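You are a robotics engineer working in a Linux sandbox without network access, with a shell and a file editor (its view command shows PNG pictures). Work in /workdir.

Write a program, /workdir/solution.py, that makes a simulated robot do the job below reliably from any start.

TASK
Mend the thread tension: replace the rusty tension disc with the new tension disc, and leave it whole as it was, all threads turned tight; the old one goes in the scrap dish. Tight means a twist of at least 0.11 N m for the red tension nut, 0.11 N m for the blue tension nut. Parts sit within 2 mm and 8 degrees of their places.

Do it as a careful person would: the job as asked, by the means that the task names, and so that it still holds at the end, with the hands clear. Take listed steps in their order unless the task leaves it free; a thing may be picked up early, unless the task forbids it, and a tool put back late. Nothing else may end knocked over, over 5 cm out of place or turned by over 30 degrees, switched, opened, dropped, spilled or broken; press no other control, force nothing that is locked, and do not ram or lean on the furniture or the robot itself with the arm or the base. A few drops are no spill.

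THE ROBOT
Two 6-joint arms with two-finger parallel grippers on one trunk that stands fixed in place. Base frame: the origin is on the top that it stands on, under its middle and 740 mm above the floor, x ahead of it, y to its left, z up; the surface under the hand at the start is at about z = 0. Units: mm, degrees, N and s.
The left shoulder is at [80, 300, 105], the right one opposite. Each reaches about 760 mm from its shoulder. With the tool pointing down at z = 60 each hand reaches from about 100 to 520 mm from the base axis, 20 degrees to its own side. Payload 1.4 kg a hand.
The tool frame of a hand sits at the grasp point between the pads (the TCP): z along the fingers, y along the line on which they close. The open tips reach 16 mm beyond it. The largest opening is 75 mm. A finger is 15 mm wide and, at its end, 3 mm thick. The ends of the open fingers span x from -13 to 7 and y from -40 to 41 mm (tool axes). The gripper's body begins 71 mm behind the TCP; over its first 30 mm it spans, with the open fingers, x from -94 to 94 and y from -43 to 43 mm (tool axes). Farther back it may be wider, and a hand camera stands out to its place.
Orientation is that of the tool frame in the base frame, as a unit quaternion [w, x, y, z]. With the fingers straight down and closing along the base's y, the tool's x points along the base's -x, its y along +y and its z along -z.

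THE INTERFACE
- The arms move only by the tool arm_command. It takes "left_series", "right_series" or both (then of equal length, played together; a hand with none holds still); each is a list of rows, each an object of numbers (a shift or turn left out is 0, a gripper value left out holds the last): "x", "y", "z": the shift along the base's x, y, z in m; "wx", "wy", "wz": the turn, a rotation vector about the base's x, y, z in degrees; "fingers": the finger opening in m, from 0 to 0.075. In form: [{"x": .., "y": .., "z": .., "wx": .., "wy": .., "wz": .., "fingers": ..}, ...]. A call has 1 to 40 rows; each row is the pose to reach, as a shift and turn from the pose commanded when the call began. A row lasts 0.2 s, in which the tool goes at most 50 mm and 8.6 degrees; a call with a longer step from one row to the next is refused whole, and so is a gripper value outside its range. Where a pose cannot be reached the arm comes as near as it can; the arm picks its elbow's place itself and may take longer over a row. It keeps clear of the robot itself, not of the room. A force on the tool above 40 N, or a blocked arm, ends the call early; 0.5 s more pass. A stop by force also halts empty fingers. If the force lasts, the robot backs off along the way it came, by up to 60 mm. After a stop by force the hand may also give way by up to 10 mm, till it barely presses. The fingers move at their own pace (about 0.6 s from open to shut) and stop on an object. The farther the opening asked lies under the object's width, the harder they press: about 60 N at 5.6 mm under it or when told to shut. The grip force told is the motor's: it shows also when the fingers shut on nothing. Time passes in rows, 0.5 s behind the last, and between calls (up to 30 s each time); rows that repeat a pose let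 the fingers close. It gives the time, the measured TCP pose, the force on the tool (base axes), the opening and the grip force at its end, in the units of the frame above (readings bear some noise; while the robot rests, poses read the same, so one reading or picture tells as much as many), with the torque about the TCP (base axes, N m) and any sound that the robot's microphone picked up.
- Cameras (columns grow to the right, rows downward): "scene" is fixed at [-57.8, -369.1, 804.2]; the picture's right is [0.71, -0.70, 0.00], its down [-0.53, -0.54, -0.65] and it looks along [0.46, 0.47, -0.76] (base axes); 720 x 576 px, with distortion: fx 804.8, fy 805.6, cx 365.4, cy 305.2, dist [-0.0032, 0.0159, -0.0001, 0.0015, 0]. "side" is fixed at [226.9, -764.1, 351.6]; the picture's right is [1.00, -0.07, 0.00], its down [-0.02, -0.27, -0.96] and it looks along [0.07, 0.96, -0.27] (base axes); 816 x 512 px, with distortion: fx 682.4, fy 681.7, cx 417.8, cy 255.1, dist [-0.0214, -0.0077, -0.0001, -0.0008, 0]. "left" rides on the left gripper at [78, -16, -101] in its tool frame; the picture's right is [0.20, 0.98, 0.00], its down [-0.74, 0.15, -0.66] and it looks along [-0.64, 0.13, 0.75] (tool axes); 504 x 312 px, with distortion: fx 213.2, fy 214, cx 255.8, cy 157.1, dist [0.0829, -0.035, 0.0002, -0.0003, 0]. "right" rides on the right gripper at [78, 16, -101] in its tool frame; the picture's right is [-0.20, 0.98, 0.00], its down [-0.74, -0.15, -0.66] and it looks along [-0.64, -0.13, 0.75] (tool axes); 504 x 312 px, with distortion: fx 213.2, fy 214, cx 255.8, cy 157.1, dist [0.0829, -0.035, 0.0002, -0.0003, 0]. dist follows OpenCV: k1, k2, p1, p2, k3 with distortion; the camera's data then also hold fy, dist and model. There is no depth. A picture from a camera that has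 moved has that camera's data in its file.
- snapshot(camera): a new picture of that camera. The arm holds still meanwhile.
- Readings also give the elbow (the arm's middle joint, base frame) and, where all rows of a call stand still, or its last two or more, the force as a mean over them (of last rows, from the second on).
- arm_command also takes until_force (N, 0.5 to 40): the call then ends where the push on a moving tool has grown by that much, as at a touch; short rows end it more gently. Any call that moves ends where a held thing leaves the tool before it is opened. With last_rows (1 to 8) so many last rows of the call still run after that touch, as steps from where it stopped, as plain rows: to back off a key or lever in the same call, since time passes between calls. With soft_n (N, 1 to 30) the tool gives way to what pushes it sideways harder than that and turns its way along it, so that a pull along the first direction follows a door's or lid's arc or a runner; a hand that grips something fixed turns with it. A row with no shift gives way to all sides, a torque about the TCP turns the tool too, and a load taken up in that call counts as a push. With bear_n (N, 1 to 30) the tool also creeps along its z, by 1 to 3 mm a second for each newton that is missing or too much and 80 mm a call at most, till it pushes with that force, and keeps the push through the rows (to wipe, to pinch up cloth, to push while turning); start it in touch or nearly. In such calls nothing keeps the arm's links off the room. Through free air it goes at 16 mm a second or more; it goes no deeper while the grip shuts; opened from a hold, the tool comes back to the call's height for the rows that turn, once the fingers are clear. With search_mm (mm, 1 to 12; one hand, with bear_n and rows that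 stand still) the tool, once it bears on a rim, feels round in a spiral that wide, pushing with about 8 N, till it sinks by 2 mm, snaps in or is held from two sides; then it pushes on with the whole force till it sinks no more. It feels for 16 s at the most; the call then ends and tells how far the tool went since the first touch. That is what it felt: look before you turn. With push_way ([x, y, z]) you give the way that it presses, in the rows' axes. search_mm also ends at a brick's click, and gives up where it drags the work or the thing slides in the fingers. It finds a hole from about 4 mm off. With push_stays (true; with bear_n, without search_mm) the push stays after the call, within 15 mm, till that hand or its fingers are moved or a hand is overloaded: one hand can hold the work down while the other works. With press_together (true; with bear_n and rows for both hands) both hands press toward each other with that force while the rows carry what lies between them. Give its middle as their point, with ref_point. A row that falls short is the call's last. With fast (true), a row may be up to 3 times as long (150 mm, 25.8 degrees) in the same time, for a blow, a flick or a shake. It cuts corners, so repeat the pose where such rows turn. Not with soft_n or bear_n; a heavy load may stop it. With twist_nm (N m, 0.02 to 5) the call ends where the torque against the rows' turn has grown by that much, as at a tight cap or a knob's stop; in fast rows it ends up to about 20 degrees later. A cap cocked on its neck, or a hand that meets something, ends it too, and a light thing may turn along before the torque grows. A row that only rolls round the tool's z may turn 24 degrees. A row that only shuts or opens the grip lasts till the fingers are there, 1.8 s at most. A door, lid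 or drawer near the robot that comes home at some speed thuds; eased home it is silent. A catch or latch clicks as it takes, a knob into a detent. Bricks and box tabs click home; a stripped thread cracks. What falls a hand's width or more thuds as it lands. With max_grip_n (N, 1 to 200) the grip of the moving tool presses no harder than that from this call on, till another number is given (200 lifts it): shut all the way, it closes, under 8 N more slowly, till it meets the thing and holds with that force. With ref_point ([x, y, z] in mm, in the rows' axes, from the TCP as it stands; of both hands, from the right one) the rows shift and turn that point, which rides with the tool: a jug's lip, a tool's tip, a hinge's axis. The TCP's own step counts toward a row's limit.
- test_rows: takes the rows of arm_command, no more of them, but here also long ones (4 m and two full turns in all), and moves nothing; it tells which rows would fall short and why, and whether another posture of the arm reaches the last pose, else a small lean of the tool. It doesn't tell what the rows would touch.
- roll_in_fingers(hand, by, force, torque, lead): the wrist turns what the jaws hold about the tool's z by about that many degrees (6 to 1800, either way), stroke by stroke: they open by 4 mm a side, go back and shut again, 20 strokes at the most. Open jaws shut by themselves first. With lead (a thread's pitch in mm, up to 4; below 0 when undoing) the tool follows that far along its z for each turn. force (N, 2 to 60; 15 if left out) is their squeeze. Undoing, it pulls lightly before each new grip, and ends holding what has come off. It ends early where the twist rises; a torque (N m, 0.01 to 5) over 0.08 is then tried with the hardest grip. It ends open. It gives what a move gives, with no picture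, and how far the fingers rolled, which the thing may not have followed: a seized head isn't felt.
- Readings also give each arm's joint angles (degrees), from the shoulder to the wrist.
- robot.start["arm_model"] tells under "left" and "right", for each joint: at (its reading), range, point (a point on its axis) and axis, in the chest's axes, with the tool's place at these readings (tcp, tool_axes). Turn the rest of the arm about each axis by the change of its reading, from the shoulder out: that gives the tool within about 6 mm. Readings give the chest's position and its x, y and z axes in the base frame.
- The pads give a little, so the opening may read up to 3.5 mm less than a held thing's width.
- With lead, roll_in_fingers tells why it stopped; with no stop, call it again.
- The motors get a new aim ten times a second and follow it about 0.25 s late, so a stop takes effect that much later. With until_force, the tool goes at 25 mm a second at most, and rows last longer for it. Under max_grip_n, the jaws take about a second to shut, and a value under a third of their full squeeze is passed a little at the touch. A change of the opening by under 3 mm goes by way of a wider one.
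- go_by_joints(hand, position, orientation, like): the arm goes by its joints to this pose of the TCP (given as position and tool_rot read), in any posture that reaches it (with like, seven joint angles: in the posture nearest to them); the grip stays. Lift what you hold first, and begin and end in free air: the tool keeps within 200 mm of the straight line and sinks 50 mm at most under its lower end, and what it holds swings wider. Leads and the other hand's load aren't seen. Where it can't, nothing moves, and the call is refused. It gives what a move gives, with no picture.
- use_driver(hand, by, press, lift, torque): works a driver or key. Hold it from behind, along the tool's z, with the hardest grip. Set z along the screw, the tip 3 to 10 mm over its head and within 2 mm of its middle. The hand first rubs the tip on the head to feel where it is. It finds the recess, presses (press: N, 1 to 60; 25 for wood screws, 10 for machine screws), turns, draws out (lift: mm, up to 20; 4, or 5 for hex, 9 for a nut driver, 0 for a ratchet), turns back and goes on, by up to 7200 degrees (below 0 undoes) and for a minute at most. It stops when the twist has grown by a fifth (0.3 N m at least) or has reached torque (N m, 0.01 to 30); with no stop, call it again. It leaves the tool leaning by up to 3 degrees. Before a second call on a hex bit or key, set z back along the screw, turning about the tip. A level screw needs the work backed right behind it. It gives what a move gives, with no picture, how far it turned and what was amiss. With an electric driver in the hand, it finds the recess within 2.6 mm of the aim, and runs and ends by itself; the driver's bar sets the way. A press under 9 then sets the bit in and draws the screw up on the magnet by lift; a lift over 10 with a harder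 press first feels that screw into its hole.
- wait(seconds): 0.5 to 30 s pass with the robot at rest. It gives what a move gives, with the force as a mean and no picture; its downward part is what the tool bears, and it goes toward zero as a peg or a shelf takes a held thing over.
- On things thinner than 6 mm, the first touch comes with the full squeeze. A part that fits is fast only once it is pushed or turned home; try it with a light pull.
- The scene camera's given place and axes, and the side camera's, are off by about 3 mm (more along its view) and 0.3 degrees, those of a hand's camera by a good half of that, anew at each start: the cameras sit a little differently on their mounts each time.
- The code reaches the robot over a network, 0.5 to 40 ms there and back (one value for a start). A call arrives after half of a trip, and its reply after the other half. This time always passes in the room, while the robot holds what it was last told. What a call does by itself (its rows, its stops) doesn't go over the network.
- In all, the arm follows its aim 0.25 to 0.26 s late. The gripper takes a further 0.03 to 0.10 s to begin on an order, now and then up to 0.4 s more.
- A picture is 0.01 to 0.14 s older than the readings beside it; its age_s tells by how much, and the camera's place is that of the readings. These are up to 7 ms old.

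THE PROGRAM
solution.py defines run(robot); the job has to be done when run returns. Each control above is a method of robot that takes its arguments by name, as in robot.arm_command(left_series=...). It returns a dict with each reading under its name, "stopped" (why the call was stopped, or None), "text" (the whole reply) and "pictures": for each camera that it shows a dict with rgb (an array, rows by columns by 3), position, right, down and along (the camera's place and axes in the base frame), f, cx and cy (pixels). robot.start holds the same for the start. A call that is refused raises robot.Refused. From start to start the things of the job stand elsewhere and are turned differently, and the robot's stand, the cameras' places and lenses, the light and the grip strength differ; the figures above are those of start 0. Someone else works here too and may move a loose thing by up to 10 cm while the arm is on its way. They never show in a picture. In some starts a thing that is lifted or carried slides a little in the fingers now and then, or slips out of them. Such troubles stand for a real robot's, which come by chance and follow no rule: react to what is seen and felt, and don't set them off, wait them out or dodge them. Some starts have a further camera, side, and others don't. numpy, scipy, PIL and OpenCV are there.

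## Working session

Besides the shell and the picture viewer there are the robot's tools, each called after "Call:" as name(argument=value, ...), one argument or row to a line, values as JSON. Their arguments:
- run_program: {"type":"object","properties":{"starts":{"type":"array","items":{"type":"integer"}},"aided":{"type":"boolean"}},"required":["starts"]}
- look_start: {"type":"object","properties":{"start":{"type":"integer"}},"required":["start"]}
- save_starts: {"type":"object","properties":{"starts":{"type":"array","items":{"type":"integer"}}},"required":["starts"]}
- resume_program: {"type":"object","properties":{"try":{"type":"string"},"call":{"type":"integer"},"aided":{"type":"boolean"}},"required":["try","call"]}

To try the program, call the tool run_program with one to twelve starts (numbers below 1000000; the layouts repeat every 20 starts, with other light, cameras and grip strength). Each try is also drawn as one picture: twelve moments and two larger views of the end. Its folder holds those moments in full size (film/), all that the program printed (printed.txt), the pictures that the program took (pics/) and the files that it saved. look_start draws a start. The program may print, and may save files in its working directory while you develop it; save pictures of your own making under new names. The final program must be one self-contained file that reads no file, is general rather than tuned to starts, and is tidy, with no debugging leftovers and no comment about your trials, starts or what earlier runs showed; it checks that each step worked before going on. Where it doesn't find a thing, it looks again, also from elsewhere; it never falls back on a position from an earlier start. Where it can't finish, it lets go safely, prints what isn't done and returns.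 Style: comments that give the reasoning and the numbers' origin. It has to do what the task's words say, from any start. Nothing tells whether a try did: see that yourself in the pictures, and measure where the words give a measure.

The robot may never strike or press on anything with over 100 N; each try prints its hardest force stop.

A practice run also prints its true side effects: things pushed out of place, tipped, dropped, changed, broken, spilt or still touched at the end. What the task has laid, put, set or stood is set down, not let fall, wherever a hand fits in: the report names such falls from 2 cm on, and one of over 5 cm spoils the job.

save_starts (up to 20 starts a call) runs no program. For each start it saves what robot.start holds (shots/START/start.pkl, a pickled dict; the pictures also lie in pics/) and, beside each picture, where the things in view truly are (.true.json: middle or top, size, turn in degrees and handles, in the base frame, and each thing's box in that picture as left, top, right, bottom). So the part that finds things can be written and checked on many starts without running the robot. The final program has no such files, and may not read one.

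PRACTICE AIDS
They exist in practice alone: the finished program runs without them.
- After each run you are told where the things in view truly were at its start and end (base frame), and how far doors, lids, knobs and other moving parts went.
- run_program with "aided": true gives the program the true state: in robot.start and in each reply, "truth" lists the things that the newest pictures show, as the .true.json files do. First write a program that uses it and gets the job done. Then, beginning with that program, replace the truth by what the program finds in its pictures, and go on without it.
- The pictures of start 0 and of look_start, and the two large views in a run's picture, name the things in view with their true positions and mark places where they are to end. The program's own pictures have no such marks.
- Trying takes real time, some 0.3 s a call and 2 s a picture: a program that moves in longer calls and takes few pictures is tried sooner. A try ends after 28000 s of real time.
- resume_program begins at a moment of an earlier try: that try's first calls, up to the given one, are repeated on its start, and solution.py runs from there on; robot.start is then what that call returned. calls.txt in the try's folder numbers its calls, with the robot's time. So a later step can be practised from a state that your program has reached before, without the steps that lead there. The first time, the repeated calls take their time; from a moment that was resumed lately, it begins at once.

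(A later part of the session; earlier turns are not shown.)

Call:
run_program(
  starts=[100,101,102,103,104,105,106,107,108,109,110,111],
)

```text
start 100: the program ran to its end; ended at 670 s after 442 calls; force stops 0; side effects: none; picture: runs/029_start100/film.png
truly, at the start (base frame, mm): tension block middle [340.0, 38.0, 52.0], turned -90.0 degrees; felt pad middle [341.0, 83.0, 54.0], turned -90.0 degrees; tension disc middle [287.0, 213.0, 22.0], turned -90.0 degrees; tension disc middle [341.0, 83.0, 61.0], turned -90.0 degrees; felt pad middle [341.0, 83.0, 65.0], turned -90.0 degrees; spring cup middle [341.0, 83.0, 70.0], turned -90.0 degrees; cone spring middle [341.0, 83.0, 79.0], turned -90.0 degrees; stop washer middle [341.0, 83.0, 90.0], turned -90.0 degrees; felt pad middle [340.0, -7.0, 54.0], turned -90.0 degrees; tension disc middle [340.0, -7.0, 58.0], turned -90.0 degrees; tension disc middle [340.0, -7.0, 61.0], turned -90.0 degrees; felt pad middle [340.0, -7.0, 65.0], turned -90.0 degrees; spring cup middle [340.0, -7.0, 71.0], turned -90.0 degrees; cone spring middle [340.0, -7.0, 79.0], turned -90.0 degrees; stop washer middle [340.0, -7.0, 90.0], turned -90.0 degrees; red tension nut middle [341.0, 83.0, 100.0], turned -90.0 degrees
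truly, at the end (base frame, mm): tension block middle [341.0, 38.0, 52.0], turned -90.0 degrees; felt pad middle [341.0, 83.0, 54.0], turned -92.0 degrees; tension disc middle [341.0, 83.0, 58.0], turned -110.0 degrees; tension disc middle [341.0, 83.0, 61.0], turned -92.0 degrees; felt pad middle [341.0, 83.0, 65.0], turned -92.0 degrees; spring cup middle [341.0, 83.0, 71.0], turned -92.0 degrees; cone spring middle [341.0, 83.0, 79.0], turned -92.0 degrees; stop washer middle [341.0, 83.0, 90.0], turned -92.0 degrees; felt pad middle [340.0, -7.0, 54.0], turned -90.0 degrees; tension disc middle [340.0, -7.0, 58.0], turned -90.0 degrees; tension disc middle [340.0, -7.0, 61.0], turned -90.0 degrees; felt pad middle [340.0, -7.0, 65.0], turned -90.0 degrees; spring cup middle [340.0, -7.0, 71.0], turned -91.0 degrees; cone spring middle [340.0, -7.0, 79.0], turned -91.0 degrees; stop washer middle [340.0, -7.0, 90.0], turned -91.0 degrees; red tension nut middle [341.0, 83.0, 99.0], turned -137.0 degrees
Done.

start 101: the program ran to its end; ended at 701 s after 448 calls; force stops 0; side effects: none; picture: runs/029_start101/film.png
truly, at the start (base frame, mm): tension block middle [241.0, -49.0, 52.0], turned -73.0 degrees; tension disc middle [225.0, 142.0, 22.0], turned -87.0 degrees; tension disc middle [227.0, -6.0, 61.0], turned -73.0 degrees; felt pad middle [227.0, -6.0, 65.0], turned -73.0 degrees; spring cup middle [227.0, -6.0, 70.0], turned -73.0 degrees; cone spring middle [227.0, -6.0, 79.0], turned -73.0 degrees; stop washer middle [227.0, -6.0, 90.0], turned -73.0 degrees; tension disc middle [254.0, -92.0, 58.0], turned -73.0 degrees; tension disc middle [254.0, -92.0, 61.0], turned -73.0 degrees; spring cup middle [254.0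, -92.0, 71.0], turned -73.0 degrees; cone spring middle [254.0, -92.0, 79.0], turned -73.0 degrees; stop washer middle [254.0, -92.0, 90.0], turned -73.0 degrees; red tension nut middle [227.0, -6.0, 100.0], turned -73.0 degrees; blue tension nut middle [254.0, -92.0, 99.0], turned -73.0 degrees; rusty tension disc middle [227.0, -6.0, 58.0], turned -73.0 degrees; scrap dish top [284.0, -253.0, 4.0], turned -118.0 degrees
truly, at the end (base frame, mm): tension block middle [241.0, -49.0, 52.0], turned -73.0 degrees; tension disc middle [227.0, -6.0, 58.0], turned -93.0 degrees; tension disc middle [227.0, -6.0, 61.0], turned -74.0 degrees; felt pad middle [227.0, -6.0, 65.0], turned -74.0 degrees; spring cup middle [227.0, -6.0, 71.0], turned -74.0 degrees; cone spring middle [227.0, -6.0, 79.0], turned -74.0 degrees; stop washer middle [227.0, -6.0, 90.0], turned -74.0 degrees; tension disc middle [254.0, -92.0, 58.0], turned -73.0 degrees; tension disc middle [254.0, -92.0, 61.0], turned -73.0 degrees; felt pad middle [254.0, -92.0, 65.0], turned -73.0 degrees; spring cup middle [254.0, -92.0, 71.0], turned -73.0 degrees; cone spring middle [254.0, -92.0, 79.0], turned -73.0 degrees; stop washer middle [254.0, -92.0, 90.0], turned -73.0 degrees; red tension nut middle [227.0, -6.0, 99.0], turned -70.0 degrees; blue tension nut middle [254.0, -92.0, 99.0], turned -101.0 degrees; rusty tension disc middle [288.0, -258.0, 6.0], turned -41.0 degrees
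Done.

start 102: the program ran to its end; ended at 646 s after 411 calls; force stops 0; side effects: none; picture: runs/029_start102/film.png
truly, at the start (base frame, mm): tension block middle [297.0, 101.0, 52.0], turned -87.0 degrees; felt pad middle [294.0, 146.0, 54.0], turned -87.0 degrees; tension disc middle [296.0, 282.0, 22.0], turned -87.0 degrees; tension disc middle [294.0, 146.0, 61.0], turned -87.0 degrees; felt pad middle [294.0, 146.0, 65.0], turned -87.0 degrees; spring cup middle [294.0, 146.0, 70.0], turned -87.0 degrees; cone spring middle [294.0, 146.0, 79.0], turned -87.0 degrees; stop washer middle [294.0, 146.0, 90.0], turned -87.0 degrees; felt pad middle [300.0, 57.0, 54.0], turned -87.0 degrees; tension disc middle [300.0, 57.0, 58.0], turned -87.0 degrees; tension disc middle [300.0, 57.0, 61.0], turned -87.0 degrees; felt pad middle [300.0, 57.0, 65.0], turned -87.0 degrees; spring cup middle [300.0, 57.0, 71.0], turned -87.0 degrees; cone spring middle [300.0, 57.0, 79.0], turned -87.0 degrees; stop washer middle [300.0, 57.0, 90.0], turned -87.0 degrees; red tension nut middle [294.0, 146.0, 100.0], turned -87.0 degrees
truly, at the end (base frame, mm): tension block middle [297.0, 102.0, 52.0], turned -87.0 degrees; felt pad middle [294.0, 146.0, 54.0], turned -88.0 degrees; tension disc middle [295.0, 146.0, 58.0], turned -107.0 degrees; tension disc middle [295.0, 146.0, 61.0], turned -88.0 degrees; felt pad middle [295.0, 147.0, 65.0], turned -87.0 degrees; spring cup middle [294.0, 147.0, 71.0], turned -87.0 degrees; cone spring middle [294.0, 147.0, 79.0], turned -89.0 degrees; stop washer middle [295.0, 147.0, 90.0], turned -87.0 degrees; felt pad middle [300.0, 57.0, 54.0], turned -87.0 degrees; tension disc middle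 [300.0, 57.0, 58.0], turned -87.0 degrees; tension disc middle [300.0, 57.0, 61.0], turned -87.0 degrees; felt pad middle [300.0, 57.0, 65.0], turned -87.0 degrees; spring cup middle [300.0, 57.0, 71.0], turned -87.0 degrees; cone spring middle [300.0, 57.0, 79.0], turned -87.0 degrees; stop washer middle [300.0, 57.0, 90.0], turned -87.0 degrees; red tension nut middle [294.0, 146.0, 99.0], turned -136.0 degrees
Done.

start 103: the program ran to its end; ended at 688 s after 439 calls; force stops 0; side effects: none; picture: runs/029_start103/film.png
truly, at the start (base frame, mm): tension block middle [125.0, 37.0, 52.0], turned -86.0 degrees; felt pad middle [121.0, 81.0, 54.0], turned -86.0 degrees; tension disc middle [164.0, 219.0, 22.0], turned -95.0 degrees; tension disc middle [121.0, 81.0, 61.0], turned -86.0 degrees; felt pad middle [121.0, 81.0, 65.0], turned -86.0 degrees; spring cup middle [121.0, 81.0, 70.0], turned -86.0 degrees; cone spring middle [121.0, 81.0, 79.0], turned -86.0 degrees; stop washer middle [121.0, 81.0, 90.0], turned -86.0 degrees; felt pad middle [128.0, -8.0, 54.0], turned -86.0 degrees; tension disc middle [128.0, -8.0, 58.0], turned -86.0 degrees; tension disc middle [128.0, -8.0, 61.0], turned -86.0 degrees; felt pad middle [128.0, -8.0, 65.0], turned -86.0 degrees; spring cup middle [128.0, -8.0, 71.0], turned -86.0 degrees; cone spring middle [128.0, -8.0, 79.0], turned -86.0 degrees; stop washer middle [128.0, -8.0, 90.0], turned -86.0 degrees; red tension nut middle [121.0, 81.0, 100.0], turned -86.0 degrees
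truly, at the end (base frame, mm): tension block middle [125.0, 37.0, 52.0], turned -86.0 degrees; felt pad middle [121.0, 81.0, 54.0], turned -86.0 degrees; tension disc middle [121.0, 82.0, 58.0], turned -109.0 degrees; tension disc middle [121.0, 82.0, 61.0], turned -87.0 degrees; felt pad middle [121.0, 82.0, 65.0], turned -87.0 degrees; spring cup middle [121.0, 82.0, 71.0], turned -87.0 degrees; cone spring middle [121.0, 82.0, 79.0], turned -87.0 degrees; stop washer middle [122.0, 82.0, 90.0], turned -87.0 degrees; felt pad middle [128.0, -8.0, 54.0], turned -86.0 degrees; tension disc middle [128.0, -8.0, 58.0], turned -86.0 degrees; tension disc middle [128.0, -8.0, 61.0], turned -86.0 degrees; felt pad middle [128.0, -8.0, 65.0], turned -86.0 degrees; spring cup middle [128.0, -8.0, 71.0], turned -86.0 degrees; cone spring middle [128.0, -8.0, 79.0], turned -86.0 degrees; stop washer middle [128.0, -8.0, 90.0], turned -86.0 degrees; red tension nut middle [121.0, 82.0, 99.0], turned -93.0 degrees
Done.

start 104: the program ran to its end; ended at 683 s after 434 calls; force stops 0; side effects: none; picture: runs/029_start104/film.png
truly, at the start (base frame, mm): tension block middle [142.0, 84.0, 52.0], turned -86.0 degrees; tension disc middle [175.0, 266.0, 22.0], turned -85.0 degrees; tension disc middle [139.0, 129.0, 61.0], turned -86.0 degrees; felt pad middle [139.0, 129.0, 65.0], turned -86.0 degrees; spring cup middle [139.0, 129.0, 70.0], turned -86.0 degrees; cone spring middle [139.0, 129.0, 79.0], turned -86.0 degrees; stop washer middle [139.0, 129.0, 90.0], turned -86.0 degrees; tension disc middle [145.0, 39.0, 58.0], turned -86.0 degrees; tension disc middle [145.0, 39.0, 61.0], turned -86.0 degrees; felt pad middle [145.0,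 39.0, 65.0], turned -86.0 degrees; spring cup middle [145.0, 39.0, 71.0], turned -86.0 degrees; cone spring middle [145.0, 39.0, 79.0], turned -86.0 degrees; stop washer middle [145.0, 39.0, 90.0], turned -86.0 degrees; red tension nut middle [139.0, 129.0, 100.0], turned -86.0 degrees; blue tension nut middle [145.0, 39.0, 99.0], turned -86.0 degrees; rusty tension disc middle [139.0, 129.0, 58.0], turned -86.0 degrees
truly, at the end (base frame, mm): tension block middle [142.0, 84.0, 52.0], turned -86.0 degrees; felt pad middle [138.0, 129.0, 54.0], turned -86.0 degrees; tension disc middle [139.0, 129.0, 58.0], turned -124.0 degrees; tension disc middle [139.0, 129.0, 61.0], turned -88.0 degrees; felt pad middle [139.0, 129.0, 65.0], turned -89.0 degrees; spring cup middle [139.0, 129.0, 71.0], turned -88.0 degrees; cone spring middle [138.0, 129.0, 79.0], turned -88.0 degrees; stop washer middle [139.0, 129.0, 90.0], turned -87.0 degrees; tension disc middle [145.0, 40.0, 58.0], turned -86.0 degrees; tension disc middle [145.0, 40.0, 61.0], turned -86.0 degrees; felt pad middle [145.0, 40.0, 65.0], turned -86.0 degrees; spring cup middle [145.0, 40.0, 71.0], turned -86.0 degrees; cone spring middle [145.0, 40.0, 79.0], turned -86.0 degrees; stop washer middle [145.0, 40.0, 90.0], turned -86.0 degrees; red tension nut middle [139.0, 129.0, 99.0], turned -100.0 degrees; blue tension nut middle [145.0, 40.0, 99.0], turned -117.0 degrees
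Done.

start 105: the program ran to its end; ended at 731 s after 483 calls; force stops 0; side effects: none; picture: runs/029_start105/film.png
truly, at the start (base frame, mm): tension block middle [240.0, 91.0, 52.0], turned -78.0 degrees; felt pad middle [230.0, 135.0, 54.0], turned -78.0 degrees; tension disc middle [225.0, 246.0, 22.0], turned -86.0 degrees; tension disc middle [230.0, 135.0, 61.0], turned -78.0 degrees; felt pad middle [230.0, 135.0, 65.0], turned -78.0 degrees; spring cup middle [230.0, 135.0, 70.0], turned -78.0 degrees; cone spring middle [230.0, 135.0, 79.0], turned -78.0 degrees; stop washer middle [230.0, 135.0, 90.0], turned -78.0 degrees; felt pad middle [250.0, 47.0, 54.0], turned -78.0 degrees; tension disc middle [250.0, 47.0, 58.0], turned -78.0 degrees; tension disc middle [250.0, 47.0, 61.0], turned -78.0 degrees; felt pad middle [250.0, 47.0, 65.0], turned -78.0 degrees; spring cup middle [250.0, 47.0, 71.0], turned -78.0 degrees; cone spring middle [250.0, 47.0, 79.0], turned -78.0 degrees; stop washer middle [250.0, 47.0, 90.0], turned -78.0 degrees; red tension nut middle [230.0, 135.0, 100.0], turned -78.0 degrees
truly, at the end (base frame, mm): tension block middle [240.0, 91.0, 52.0], turned -78.0 degrees; felt pad middle [230.0, 136.0, 54.0], turned -78.0 degrees; tension disc middle [230.0, 136.0, 58.0], turned -114.0 degrees; tension disc middle [230.0, 135.0, 61.0], turned -78.0 degrees; felt pad middle [230.0, 135.0, 65.0], turned -79.0 degrees; spring cup middle [230.0, 136.0, 71.0], turned -76.0 degrees; cone spring middle [229.0, 136.0, 79.0], turned -78.0 degrees; stop washer middle [230.0, 136.0, 90.0], turned -79.0 degrees; felt pad middle [250.0, 48.0, 54.0], turned -78.0 degrees; tension disc middle [250.0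, 47.0, 58.0], turned -78.0 degrees; tension disc middle [250.0, 47.0, 61.0], turned -78.0 degrees; felt pad middle [250.0, 47.0, 65.0], turned -78.0 degrees; spring cup middle [250.0, 47.0, 71.0], turned -78.0 degrees; cone spring middle [250.0, 47.0, 79.0], turned -78.0 degrees; stop washer middle [250.0, 47.0, 90.0], turned -78.0 degrees; red tension nut middle [230.0, 135.0, 99.0], turned -109.0 degrees
Done.

start 106: the program ran to its end; ended at 675 s after 441 calls; force stops 0; side effects: none; picture: runs/029_start106/film.png
truly, at the start (base frame, mm): tension block middle [300.0, 97.0, 52.0], turned -85.0 degrees; felt pad middle [295.0, 142.0, 54.0], turned -85.0 degrees; tension disc middle [228.0, 266.0, 22.0], turned -85.0 degrees; tension disc middle [295.0, 142.0, 61.0], turned -85.0 degrees; felt pad middle [295.0, 142.0, 65.0], turned -85.0 degrees; spring cup middle [295.0, 142.0, 70.0], turned -85.0 degrees; cone spring middle [295.0, 142.0, 79.0], turned -85.0 degrees; stop washer middle [295.0, 142.0, 90.0], turned -85.0 degrees; felt pad middle [304.0, 53.0, 54.0], turned -85.0 degrees; tension disc middle [304.0, 53.0, 58.0], turned -85.0 degrees; tension disc middle [304.0, 53.0, 61.0], turned -85.0 degrees; felt pad middle [304.0, 53.0, 65.0], turned -85.0 degrees; spring cup middle [304.0, 53.0, 71.0], turned -85.0 degrees; cone spring middle [304.0, 53.0, 79.0], turned -85.0 degrees; stop washer middle [304.0, 53.0, 90.0], turned -85.0 degrees; red tension nut middle [295.0, 142.0, 100.0], turned -85.0 degrees
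truly, at the end (base frame, mm): tension block middle [300.0, 97.0, 52.0], turned -85.0 degrees; felt pad middle [295.0, 142.0, 54.0], turned -85.0 degrees; tension disc middle [295.0, 142.0, 58.0], turned -124.0 degrees; tension disc middle [296.0, 143.0, 61.0], turned -86.0 degrees; felt pad middle [296.0, 143.0, 65.0], turned -86.0 degrees; spring cup middle [296.0, 142.0, 71.0], turned -85.0 degrees; cone spring middle [296.0, 143.0, 79.0], turned -86.0 degrees; stop washer middle [296.0, 142.0, 90.0], turned -86.0 degrees; felt pad middle [304.0, 53.0, 54.0], turned -85.0 degrees; tension disc middle [304.0, 53.0, 58.0], turned -85.0 degrees; tension disc middle [304.0, 53.0, 61.0], turned -85.0 degrees; felt pad middle [304.0, 53.0, 65.0], turned -85.0 degrees; spring cup middle [304.0, 53.0, 71.0], turned -85.0 degrees; cone spring middle [304.0, 53.0, 79.0], turned -85.0 degrees; stop washer middle [304.0, 53.0, 90.0], turned -85.0 degrees; red tension nut middle [295.0, 142.0, 99.0], turned -127.0 degrees
Done.

start 107: the program ran to its end; ended at 758 s after 496 calls; force stops 0; side effects: none; picture: runs/029_start107/film.png
truly, at the start (base frame, mm): tension block middle [217.0, 121.0, 52.0], turned -93.0 degrees; felt pad middle [220.0, 166.0, 54.0], turned -93.0 degrees; tension disc middle [267.0, 281.0, 22.0], turned -87.0 degrees; tension disc middle [220.0, 166.0, 61.0], turned -93.0 degrees; felt pad middle [220.0, 166.0, 65.0], turned -93.0 degrees; spring cup middle [220.0, 166.0, 70.0], turned -93.0 degrees; cone spring middle [220.0, 166.0, 79.0], turned -93.0 degrees; stop washer middle [220.0, 166.0, 90.0], turned -93.0 degrees; felt pad middle [215.0, 76.0, 54.0], turned -93.0 degrees; tension disc middle [215.0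, 76.0, 58.0], turned -93.0 degrees; tension disc middle [215.0, 76.0, 61.0], turned -93.0 degrees; felt pad middle [215.0, 76.0, 65.0], turned -93.0 degrees; spring cup middle [215.0, 76.0, 71.0], turned -93.0 degrees; cone spring middle [215.0, 76.0, 79.0], turned -93.0 degrees; stop washer middle [215.0, 76.0, 90.0], turned -93.0 degrees; red tension nut middle [220.0, 166.0, 100.0], turned -93.0 degrees
truly, at the end (base frame, mm): tension block middle [217.0, 121.0, 52.0], turned -93.0 degrees; felt pad middle [219.0, 166.0, 54.0], turned -94.0 degrees; tension disc middle [220.0, 166.0, 58.0], turned -113.0 degrees; tension disc middle [219.0, 166.0, 61.0], turned -95.0 degrees; felt pad middle [220.0, 166.0, 65.0], turned -95.0 degrees; spring cup middle [220.0, 166.0, 71.0], turned -95.0 degrees; cone spring middle [220.0, 166.0, 79.0], turned -95.0 degrees; stop washer middle [220.0, 166.0, 90.0], turned -94.0 degrees; felt pad middle [215.0, 76.0, 54.0], turned -93.0 degrees; tension disc middle [215.0, 76.0, 58.0], turned -93.0 degrees; tension disc middle [215.0, 76.0, 61.0], turned -93.0 degrees; felt pad middle [215.0, 76.0, 65.0], turned -93.0 degrees; spring cup middle [215.0, 76.0, 71.0], turned -93.0 degrees; cone spring middle [215.0, 76.0, 79.0], turned -93.0 degrees; stop washer middle [215.0, 76.0, 90.0], turned -93.0 degrees; red tension nut middle [220.0, 166.0, 99.0], turned -143.0 degrees
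Done.

start 108: the program ran to its end; ended at 720 s after 455 calls; force stops 0; side effects: none; picture: runs/029_start108/film.png
truly, at the start (base frame, mm): tension block middle [180.0, 104.0, 52.0], turned -96.0 degrees; felt pad middle [185.0, 149.0, 54.0], turned -96.0 degrees; tension disc middle [241.0, 288.0, 22.0], turned -92.0 degrees; tension disc middle [185.0, 149.0, 61.0], turned -96.0 degrees; felt pad middle [185.0, 149.0, 65.0], turned -96.0 degrees; spring cup middle [185.0, 149.0, 70.0], turned -96.0 degrees; cone spring middle [185.0, 149.0, 79.0], turned -96.0 degrees; stop washer middle [185.0, 149.0, 90.0], turned -96.0 degrees; felt pad middle [176.0, 59.0, 54.0], turned -96.0 degrees; tension disc middle [176.0, 59.0, 58.0], turned -96.0 degrees; tension disc middle [176.0, 59.0, 61.0], turned -96.0 degrees; felt pad middle [176.0, 59.0, 65.0], turned -96.0 degrees; spring cup middle [176.0, 59.0, 71.0], turned -96.0 degrees; cone spring middle [176.0, 59.0, 79.0], turned -96.0 degrees; stop washer middle [176.0, 59.0, 90.0], turned -96.0 degrees; red tension nut middle [185.0, 149.0, 100.0], turned -96.0 degrees
truly, at the end (base frame, mm): tension block middle [180.0, 104.0, 52.0], turned -96.0 degrees; felt pad middle [184.0, 148.0, 54.0], turned -97.0 degrees; tension disc middle [185.0, 149.0, 58.0], turned -150.0 degrees; tension disc middle [185.0, 149.0, 61.0], turned -97.0 degrees; felt pad middle [185.0, 149.0, 65.0], turned -98.0 degrees; spring cup middle [185.0, 149.0, 71.0], turned -98.0 degrees; cone spring middle [187.0, 149.0, 79.0], turned -97.0 degrees; stop washer middle [185.0, 149.0, 90.0], turned -98.0 degrees; felt pad middle [176.0, 59.0, 54.0], turned -96.0 degrees; tension disc middle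 [176.0, 59.0, 58.0], turned -96.0 degrees; tension disc middle [176.0, 59.0, 61.0], turned -96.0 degrees; felt pad middle [176.0, 59.0, 65.0], turned -96.0 degrees; spring cup middle [176.0, 59.0, 71.0], turned -96.0 degrees; cone spring middle [176.0, 59.0, 79.0], turned -96.0 degrees; stop washer middle [176.0, 59.0, 90.0], turned -96.0 degrees; red tension nut middle [185.0, 149.0, 99.0], turned -146.0 degrees
Done.

start 109: the program ran to its end; ended at 249 s after 155 calls; force stops 0; side effects: none; picture: runs/029_start109/film.png
truly, at the start (base frame, mm): tension block middle [231.0, 79.0, 52.0], turned -71.0 degrees; felt pad middle [216.0, 122.0, 54.0], turned -71.0 degrees; tension disc middle [283.0, 267.0, 22.0], turned -96.0 degrees; tension disc middle [216.0, 122.0, 61.0], turned -71.0 degrees; felt pad middle [216.0, 122.0, 65.0], turned -71.0 degrees; spring cup middle [216.0, 122.0, 70.0], turned -71.0 degrees; cone spring middle [216.0, 122.0, 79.0], turned -71.0 degrees; stop washer middle [216.0, 122.0, 90.0], turned -71.0 degrees; felt pad middle [246.0, 37.0, 54.0], turned -71.0 degrees; tension disc middle [246.0, 37.0, 58.0], turned -71.0 degrees; tension disc middle [246.0, 37.0, 61.0], turned -71.0 degrees; felt pad middle [246.0, 37.0, 65.0], turned -71.0 degrees; spring cup middle [246.0, 37.0, 71.0], turned -71.0 degrees; cone spring middle [246.0, 37.0, 79.0], turned -71.0 degrees; stop washer middle [246.0, 37.0, 90.0], turned -71.0 degrees; red tension nut middle [216.0, 122.0, 100.0], turned -71.0 degrees
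truly, at the end (base frame, mm): tension block middle [231.0, 79.0, 52.0], turned -71.0 degrees; felt pad middle [217.0, 122.0, 54.0], turned -74.0 degrees; tension disc middle [283.0, 267.0, 22.0], turned -96.0 degrees; tension disc middle [217.0, 122.0, 61.0], turned -74.0 degrees; felt pad middle [289.0, 327.0, 22.0], turned -79.0 degrees; spring cup middle [353.0, 260.0, 24.0], turned -79.0 degrees; cone spring middle [326.0, 352.0, 15.0], turned -76.0 degrees; stop washer middle [300.0, 445.0, 22.0], turned -76.0 degrees; felt pad middle [246.0, 37.0, 54.0], turned -71.0 degrees; tension disc middle [246.0, 37.0, 58.0], turned -71.0 degrees; tension disc middle [246.0, 37.0, 61.0], turned -71.0 degrees; felt pad middle [246.0, 37.0, 65.0], turned -71.0 degrees; spring cup middle [246.0, 37.0, 71.0], turned -71.0 degrees; cone spring middle [246.0, 37.0, 79.0], turned -71.0 degrees; stop washer middle [246.0, 37.0, 90.0], turned -71.0 degrees; red tension nut middle [294.0, 385.0, 28.0], turned -55.0 degrees
Stopped: the felt pad slipped out of the fingers.
Not done: take off the felt pad; take off the upper disc; take off the rusty disc; put on the new disc; put on the upper disc; put on the felt pad; put on the cup; put on the spring; put on the washer; put on the red nut; tighten the blue nut.

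start 110: the program ran to its end; ended at 748 s after 481 calls; force stops 0; side effects: none; picture: runs/029_start110/film.png
truly, at the start (base frame, mm): tension block middle [170.0, 95.0, 52.0], turned -95.0 degrees; felt pad middle [174.0, 140.0, 54.0], turned -95.0 degrees; tension disc middle [225.0, 254.0, 22.0], turned -88.0 degrees; tension disc middle [174.0, 140.0, 61.0], turned -95.0 degrees; felt pad middle [174.0, 140.0, 65.0], turned -95.0 degrees; spring cup middle [174.0, 140.0, 70.0], turned -95.0 degrees; cone spring middle [174.0, 140.0, 79.0], turned -95.0 degrees; stop washer middle [174.0, 140.0, 90.0], turned -95.0 degrees; felt pad middle [166.0, 50.0, 54.0], turned -95.0 degrees; tension disc middle [166.0, 50.0, 58.0], turned -95.0 degrees; tension disc middle [166.0, 50.0, 61.0], turned -95.0 degrees; felt pad middle [166.0, 50.0, 65.0], turned -95.0 degrees; spring cup middle [166.0, 50.0, 71.0], turned -95.0 degrees; cone spring middle [166.0, 50.0, 79.0], turned -95.0 degrees; stop washer middle [166.0, 50.0, 90.0], turned -95.0 degrees; red tension nut middle [174.0, 140.0, 100.0], turned -95.0 degrees
truly, at the end (base frame, mm): tension block middle [170.0, 95.0, 52.0], turned -95.0 degrees; felt pad middle [174.0, 140.0, 54.0], turned -97.0 degrees; tension disc middle [174.0, 140.0, 58.0], turned -135.0 degrees; tension disc middle [174.0, 140.0, 61.0], turned -97.0 degrees; felt pad middle [174.0, 140.0, 65.0], turned -97.0 degrees; spring cup middle [174.0, 140.0, 71.0], turned -98.0 degrees; cone spring middle [175.0, 140.0, 79.0], turned -97.0 degrees; stop washer middle [174.0, 140.0, 90.0], turned -98.0 degrees; felt pad middle [166.0, 50.0, 54.0], turned -95.0 degrees; tension disc middle [166.0, 50.0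, 58.0], turned -95.0 degrees; tension disc middle [166.0, 50.0, 61.0], turned -95.0 degrees; felt pad middle [166.0, 50.0, 65.0], turned -95.0 degrees; spring cup middle [166.0, 50.0, 71.0], turned -95.0 degrees; cone spring middle [166.0, 50.0, 79.0], turned -95.0 degrees; stop washer middle [166.0, 50.0, 90.0], turned -96.0 degrees; red tension nut middle [174.0, 140.0, 99.0], turned -121.0 degrees
Done.

start 111: the program ran to its end; ended at 712 s after 456 calls; force stops 0; side effects: none; picture: runs/029_start111/film.png
truly, at the start (base frame, mm): tension block middle [342.0, 28.0, 52.0], turned -88.0 degrees; felt pad middle [340.0, 72.0, 54.0], turned -88.0 degrees; tension disc middle [281.0, 200.0, 22.0], turned -88.0 degrees; tension disc middle [340.0, 72.0, 61.0], turned -88.0 degrees; felt pad middle [340.0, 72.0, 65.0], turned -88.0 degrees; spring cup middle [340.0, 72.0, 70.0], turned -88.0 degrees; cone spring middle [340.0, 72.0, 79.0], turned -88.0 degrees; stop washer middle [340.0, 72.0, 90.0], turned -88.0 degrees; felt pad middle [344.0, -17.0, 54.0], turned -88.0 degrees; tension disc middle [344.0, -17.0, 58.0], turned -88.0 degrees; tension disc middle [344.0, -17.0, 61.0], turned -88.0 degrees; felt pad middle [344.0, -17.0, 65.0], turned -88.0 degrees; spring cup middle [344.0, -17.0, 71.0], turned -88.0 degrees; cone spring middle [344.0, -17.0, 79.0], turned -88.0 degrees; stop washer middle [344.0, -17.0, 90.0], turned -88.0 degrees; red tension nut middle [340.0, 72.0, 100.0], turned -88.0 degrees
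truly, at the end (base frame, mm): tension block middle [342.0, 28.0, 52.0], turned -88.0 degrees; felt pad middle [340.0, 72.0, 54.0], turned -88.0 degrees; tension disc middle [340.0, 73.0, 58.0], turned -108.0 degrees; tension disc middle [340.0, 73.0, 61.0], turned -89.0 degrees; felt pad middle [340.0, 73.0, 65.0], turned -89.0 degrees; spring cup middle [341.0, 72.0, 71.0], turned -86.0 degrees; cone spring middle [340.0, 73.0, 79.0], turned -89.0 degrees; stop washer middle [340.0, 73.0, 90.0], turned -89.0 degrees; felt pad middle [344.0, -17.0, 54.0], turned -88.0 degrees; tension disc middle [344.0, -17.0, 58.0], turned -88.0 degrees; tension disc middle [344.0, -17.0, 61.0], turned -88.0 degrees; felt pad middle [344.0, -17.0, 65.0], turned -88.0 degrees; spring cup middle [344.0, -17.0, 71.0], turned -88.0 degrees; cone spring middle [344.0, -17.0, 79.0], turned -88.0 degrees; stop washer middle [344.0, -17.0, 90.0], turned -88.0 degrees; red tension nut middle [340.0, 72.0, 99.0], turned -139.0 degrees
Done.
```

View /workdir/runs/029_start109/film.png

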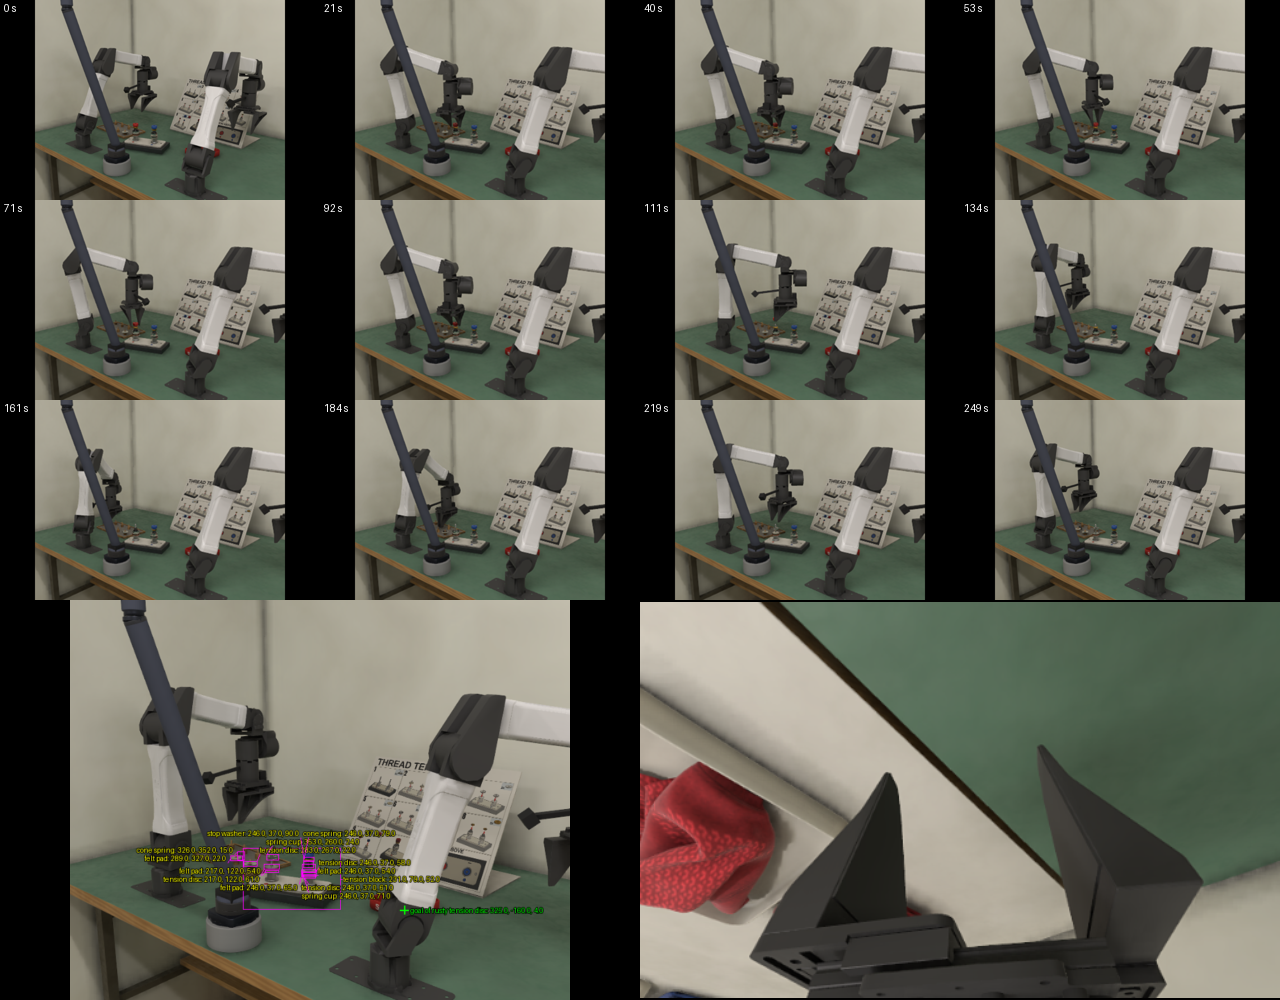

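```bash
cd /workdir && cp solution.py dev/solution_029.py && ls runs/029_start109 runs/029_start109/pics | tail -12; tail -12 runs/029_start109/calls.txt | cut -c1-260
```

```text
167_left.json
167_left.png
170_left.json
170_left.png
175_left.json
175_left.png
177_left.json
177_left.png
179_left.json
179_left.png
181_left.json
181_left.png
144 231.4 s arm_command
145 233.6 s arm_command
146 233.6 s snapshot
147 237.5 s arm_command
148 237.6 s snapshot
149 240.2 s arm_command
150 240.2 s snapshot
151 242.9 s arm_command
152 243.0 s snapshot
153 245.4 s arm_command
154 246.3 s arm_command
155 248.7 s arm_command
```

```bash
cd /workdir && python3 -c "
import cv2,glob,numpy as np
fs=sorted(glob.glob('runs/029_start109/pics/*_left.png'))[-6:]
print(fs)
ims=[cv2.resize(cv2.imread(f)[90:290,130:390],None,fx=2,fy=2,interpolation=cv2.INTER_CUBIC) for f in fs]
cv2.imwrite('/tmp/v.png',np.vstack([np.hstack(ims[:3]),np.hstack(ims[3:])]))
"; cat dev/drop.py; cat dev/mock.py; cat dev/smoke.py
```

```text
['runs/029_start109/pics/167_left.png', 'runs/029_start109/pics/170_left.png', 'runs/029_start109/pics/175_left.png', 'runs/029_start109/pics/177_left.png', 'runs/029_start109/pics/179_left.png', 'runs/029_start109/pics/181_left.png']
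# dev only: drop every part somewhere on its way, and photograph it
def drop_run(s):
    hand=s.hand; rng=np.random.default_rng(int(abs(s.robot.start['left_position'][0]*1000+s.robot.start['right_position'][2]*77)))
    s.stow_right_arm(); hand.go(s.base+[270,0,160],upright(0),opening=OPEN); hand.track(hand.snap(),'fingers'); s.survey()
    hand.taken[3]=3.5; s.approach(Site('tray',PEGS[3],PIN_TOP))
    pegs=sorted(set(range(8))-{3},key=lambda peg:abs(length(hand.point('tray',PEGS[peg],0)-s.base)-270))
    T0={t['name']:t for t in s.robot.start['truth'] if t['centre'][2]<30 or 'block' in t['name']}
    seen=[np.array(t['centre']) for t in s.robot.start['truth']]
    def tag(k): LOG[-1]['tag']=(part.name,k)
    for i,part in enumerate(STACK+(RUSTY_DISC,NEW_DISC)):
        if part is NUT: s.unscrew()
        elif part is NEW_DISC: s.take(part,Site('tray',PEGS[3],PIN_TOP),PEG_SEAT,2); del hand.taken[3]
        else: s.take(part,POST,part.foot,part.below)
        site=Site('tray',PEGS[pegs[i%7]],PIN_TOP); s.rise()
        mode=rng.choice(['way','way','above','hover']) if part is not NEW_DISC else 'post'
        if mode=='post': site=POST
        tcp,tool=s.pose_at(site,CLEAR,s.foot)
        path=hand.line(tcp,tool,30)
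        if mode=='way':
            k=rng.integers(1,len(path)); real=s.robot.r.arm_command
            def ac(left_series,**kw):
                for r in left_series[k:]: r['fingers']=(part.width+6)/1000
                return real(left_series=left_series,**kw)
            s.robot.r.arm_command=ac; s.arm.play(path); del s.robot.r.arm_command
        else:
            s.arm.play(path)
            if mode!='above': s.look(site.thing); hand.go(*s.pose_at(site,site.top+5,s.foot+[rng.normal()*1.5,rng.normal()*1.5,0]),step=12)
            hand.set_fingers(part.width+6)
        s.let_go(); s.rise(); p,R=hand.pose(joints=s.arm.aim); hand.go(np.r_[p[:2],150],R); s.look(site.thing); tag('lost')
        name=TN[part.name]
        def fresh(): return [t for t in s.robot.truth if t['name'].startswith(name) and all(length(np.array(t['centre'])-c)>3 for c in seen) and not (t['centre'][2]>50 and part is not NEW_DISC)]
        c=fresh()
        if not c:
            a,b=hand.point('block',RED_POST,0),hand.point('tray',[0,0],0); m=(a+b)/2
            hand.go(np.r_[m[:2]+(m-s.base)[:2]*.1,160],upright(heading(m-s.base))); s.look('tray'); tag('wide'); c=fresh()
        if not c: say('!! ',part.name,mode,'not in view'); continue
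        t=c[0]; P=np.array(t['centre']); seen.append(P)
        b=T0['tension block']; d=T0['tension disc']
        ob=hand.point('block',RED_POST,0)-(np.r_[b['centre'][:2],0]+turn(b['yaw']*UP)@[-45,0,0]); ot=hand.point('tray',PEGS[3],0)-np.r_[d['centre'][:2],0]
        Q=P+(ot if P[1]>d['centre'][1]-60 else ob)
        own=turn(-d['yaw']*UP)@(P-np.r_[d['centre'][:2],0])+np.r_[PEGS[3],0]
        say('!! ',part.name,mode,'z',t['foot_top_z'],'tilt',t['tilt'],'tray xy',own[:2].round(),'from site %.0f'%length((Q-hand.point(site.thing,site.xy,0))[:2]))
        try:
            yaw=heading(Q-s.base)+(38 if length((Q-s.base)[:2])<190 else 0)
            for z,k in((133,'above'),(75,'near')):
                if z<100 and length((Q-hand.point('block',[0,0],0))[:2])<170: continue
                hand.go(np.r_[Q[:2],z],upright(yaw)); pic=hand.snap(); hand.track(pic,'tray'); hand.track(pic,'block'); tag(k); LOG[-1]['true']=t
        except Trouble as e: say('!! ',e)
        save()
Job.run=drop_run
import sys,glob,json,time,numpy as np,traceback
sys.path.insert(0,'/workdir/dev'); import util
exec(''.join(open(f).read() for f in sorted(glob.glob('/workdir/src/[a-z]_*.py'))))
DISH={0:(325,-150),1:(284,-251),4:(300,145),10:(330,45),14:(335,-222),11:(345,-190)}
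class Mock:
    class Refused(Exception): pass
    def __init__(s,n):
        s.start=util.load(n); s.n=n; s.a=Arm(s,'left'); s.q=s.a.joints.copy(); s.cmd=s.a.forward(s.q)[:2]; s.t=0; s.open=75; s.calls=0; s.pics=0; s.width=23.4; s.tz=0; s.low=[]
    def reply(s):
        p,R,_=s.a.forward(s.q); x,y,z,w=Rotation.from_matrix(R).as_quat(); j=np.zeros(7); j[s.a.real]=s.q
        return {'left_tool_rot':[w,x,y,z],'left_position':p,'left_joint angles':j,'left_opening':s.open,'left_finger_force':0,'left_wrist_force':[0,0,0],'left_ft_torque':[0,0,s.tz],'stopped':None,'text':'','clock':s.t}
    def snapshot(s,camera): s.pics+=1; return dict(s.reply(),pictures=s.start['pictures'])
    def wait(s,seconds): s.t+=seconds; return s.reply()
    def arm_command(s,left_series=None,right_series=None,fast=False,**k):
        rows=left_series or right_series; assert len(rows)<=40; s.calls+=1; s.t+=.5+.2*len(rows)
        p0,R0=np.zeros(3),np.eye(3)
        for r in rows:
            p=np.array([r.get(a,0) for a in 'xyz'])*1000; R=turn([r.get(a,0) for a in('wx','wy','wz')])
            if length(p-p0)>(150 if fast else 50) or length(turn_of(R@R0.T))>(25.8 if fast else 8.6): raise s.Refused('step %.0f %.1f'%(length(p-p0),length(turn_of(R@R0.T))))
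            p0,R0=p,R
            if left_series:
                s.q=s.a.inverse(s.cmd[0]+p,R@s.cmd[1],s.q); assert (s.q>s.a.limits[:,0]).all() and (s.q<s.a.limits[:,1]).all(),s.q
                if 'fingers' in r:
                    o=max(r['fingers']*1000,s.width if r['fingers']<.01 else 0); s.t+=1.2 if o<s.open else .3 if o>s.open else 0; s.open=o
        if left_series: s.cmd=s.cmd[0]+p,R@s.cmd[1]
        return s.reply()
def setup(n):
    r=Mock(n); T=util.truth(n); b=T['tension block']; t=T['tension disc']
    c=np.array(t['centre'][:2])-turn(t['yaw']*UP)[:2,:2]@PEGS[3]
    def rec(h,p,thing):
        h.state[PLACE[thing]]=np.r_[b['centre'][:2],b['yaw']] if thing=='block' else np.r_[c,t['yaw']]; h.known.add(thing); return True
    Hand.recognise=rec; Hand.track=lambda *a:True
    return r
if __name__=='__main__':
  _take=Job.take
  def take(s,part,*a): getattr(s.robot,"r",s.robot).width=part.width; _take(s,part,*a)
  Job.take=take
  _t=Job.tighten
  def tighten(s,site): getattr(s.robot,"r",s.robot).tz=.3; return _t(s,site)
  Job.tighten=tighten
  _so=Job.screw_on
  def so(s): getattr(s.robot,"r",s.robot).tz=.3; _so(s)
  Job.screw_on=so
  find_held=lambda *a:0; bare_pegs=lambda *a:{3:0}; rust_heights=lambda *a:np.array([55.])
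  for n in map(int,sys.argv[1:]):
    r=setup(n); find_dish=lambda p,c:(np.array(DISH.get(n,(290,-150)),float),.8); t=time.time()
    try: run(r)
    except Exception: traceback.print_exc()
    print(n,'sim %.0f calls %d pics %d cpu %.0f'%(r.t,r.calls,r.pics,time.time()-t))
# runs the built solution.py against the kinematic mock, with a real fit on one logged picture
import sys,os,pickle
src=open('/workdir/dev/mock.py').read()
src=src.replace("""exec(''.join(open(f).read() for f in sorted(glob.glob('/workdir/src/[a-z]_*.py'))))""","""import os; os.chdir('/tmp'); exec(open('/workdir/solution.py').read()); _rec,_trk=Hand.recognise,Hand.track""")
src=src.replace("_take=","_take0=").replace("_take(s","_take0(s").replace("_t=Job","_t0=Job").replace("_t(s,","_t0(s,")
src=src.replace("    Hand.recognise=rec; Hand.track=lambda *a:True","""    def trk(h,p,thing):
        if r.pics<4: s,c=h.state,h.covariance; _trk(h,p,thing); h.state,h.covariance=s,c
        return True
    Hand.recognise=rec; Hand.track=trk""")
exec(src)
```

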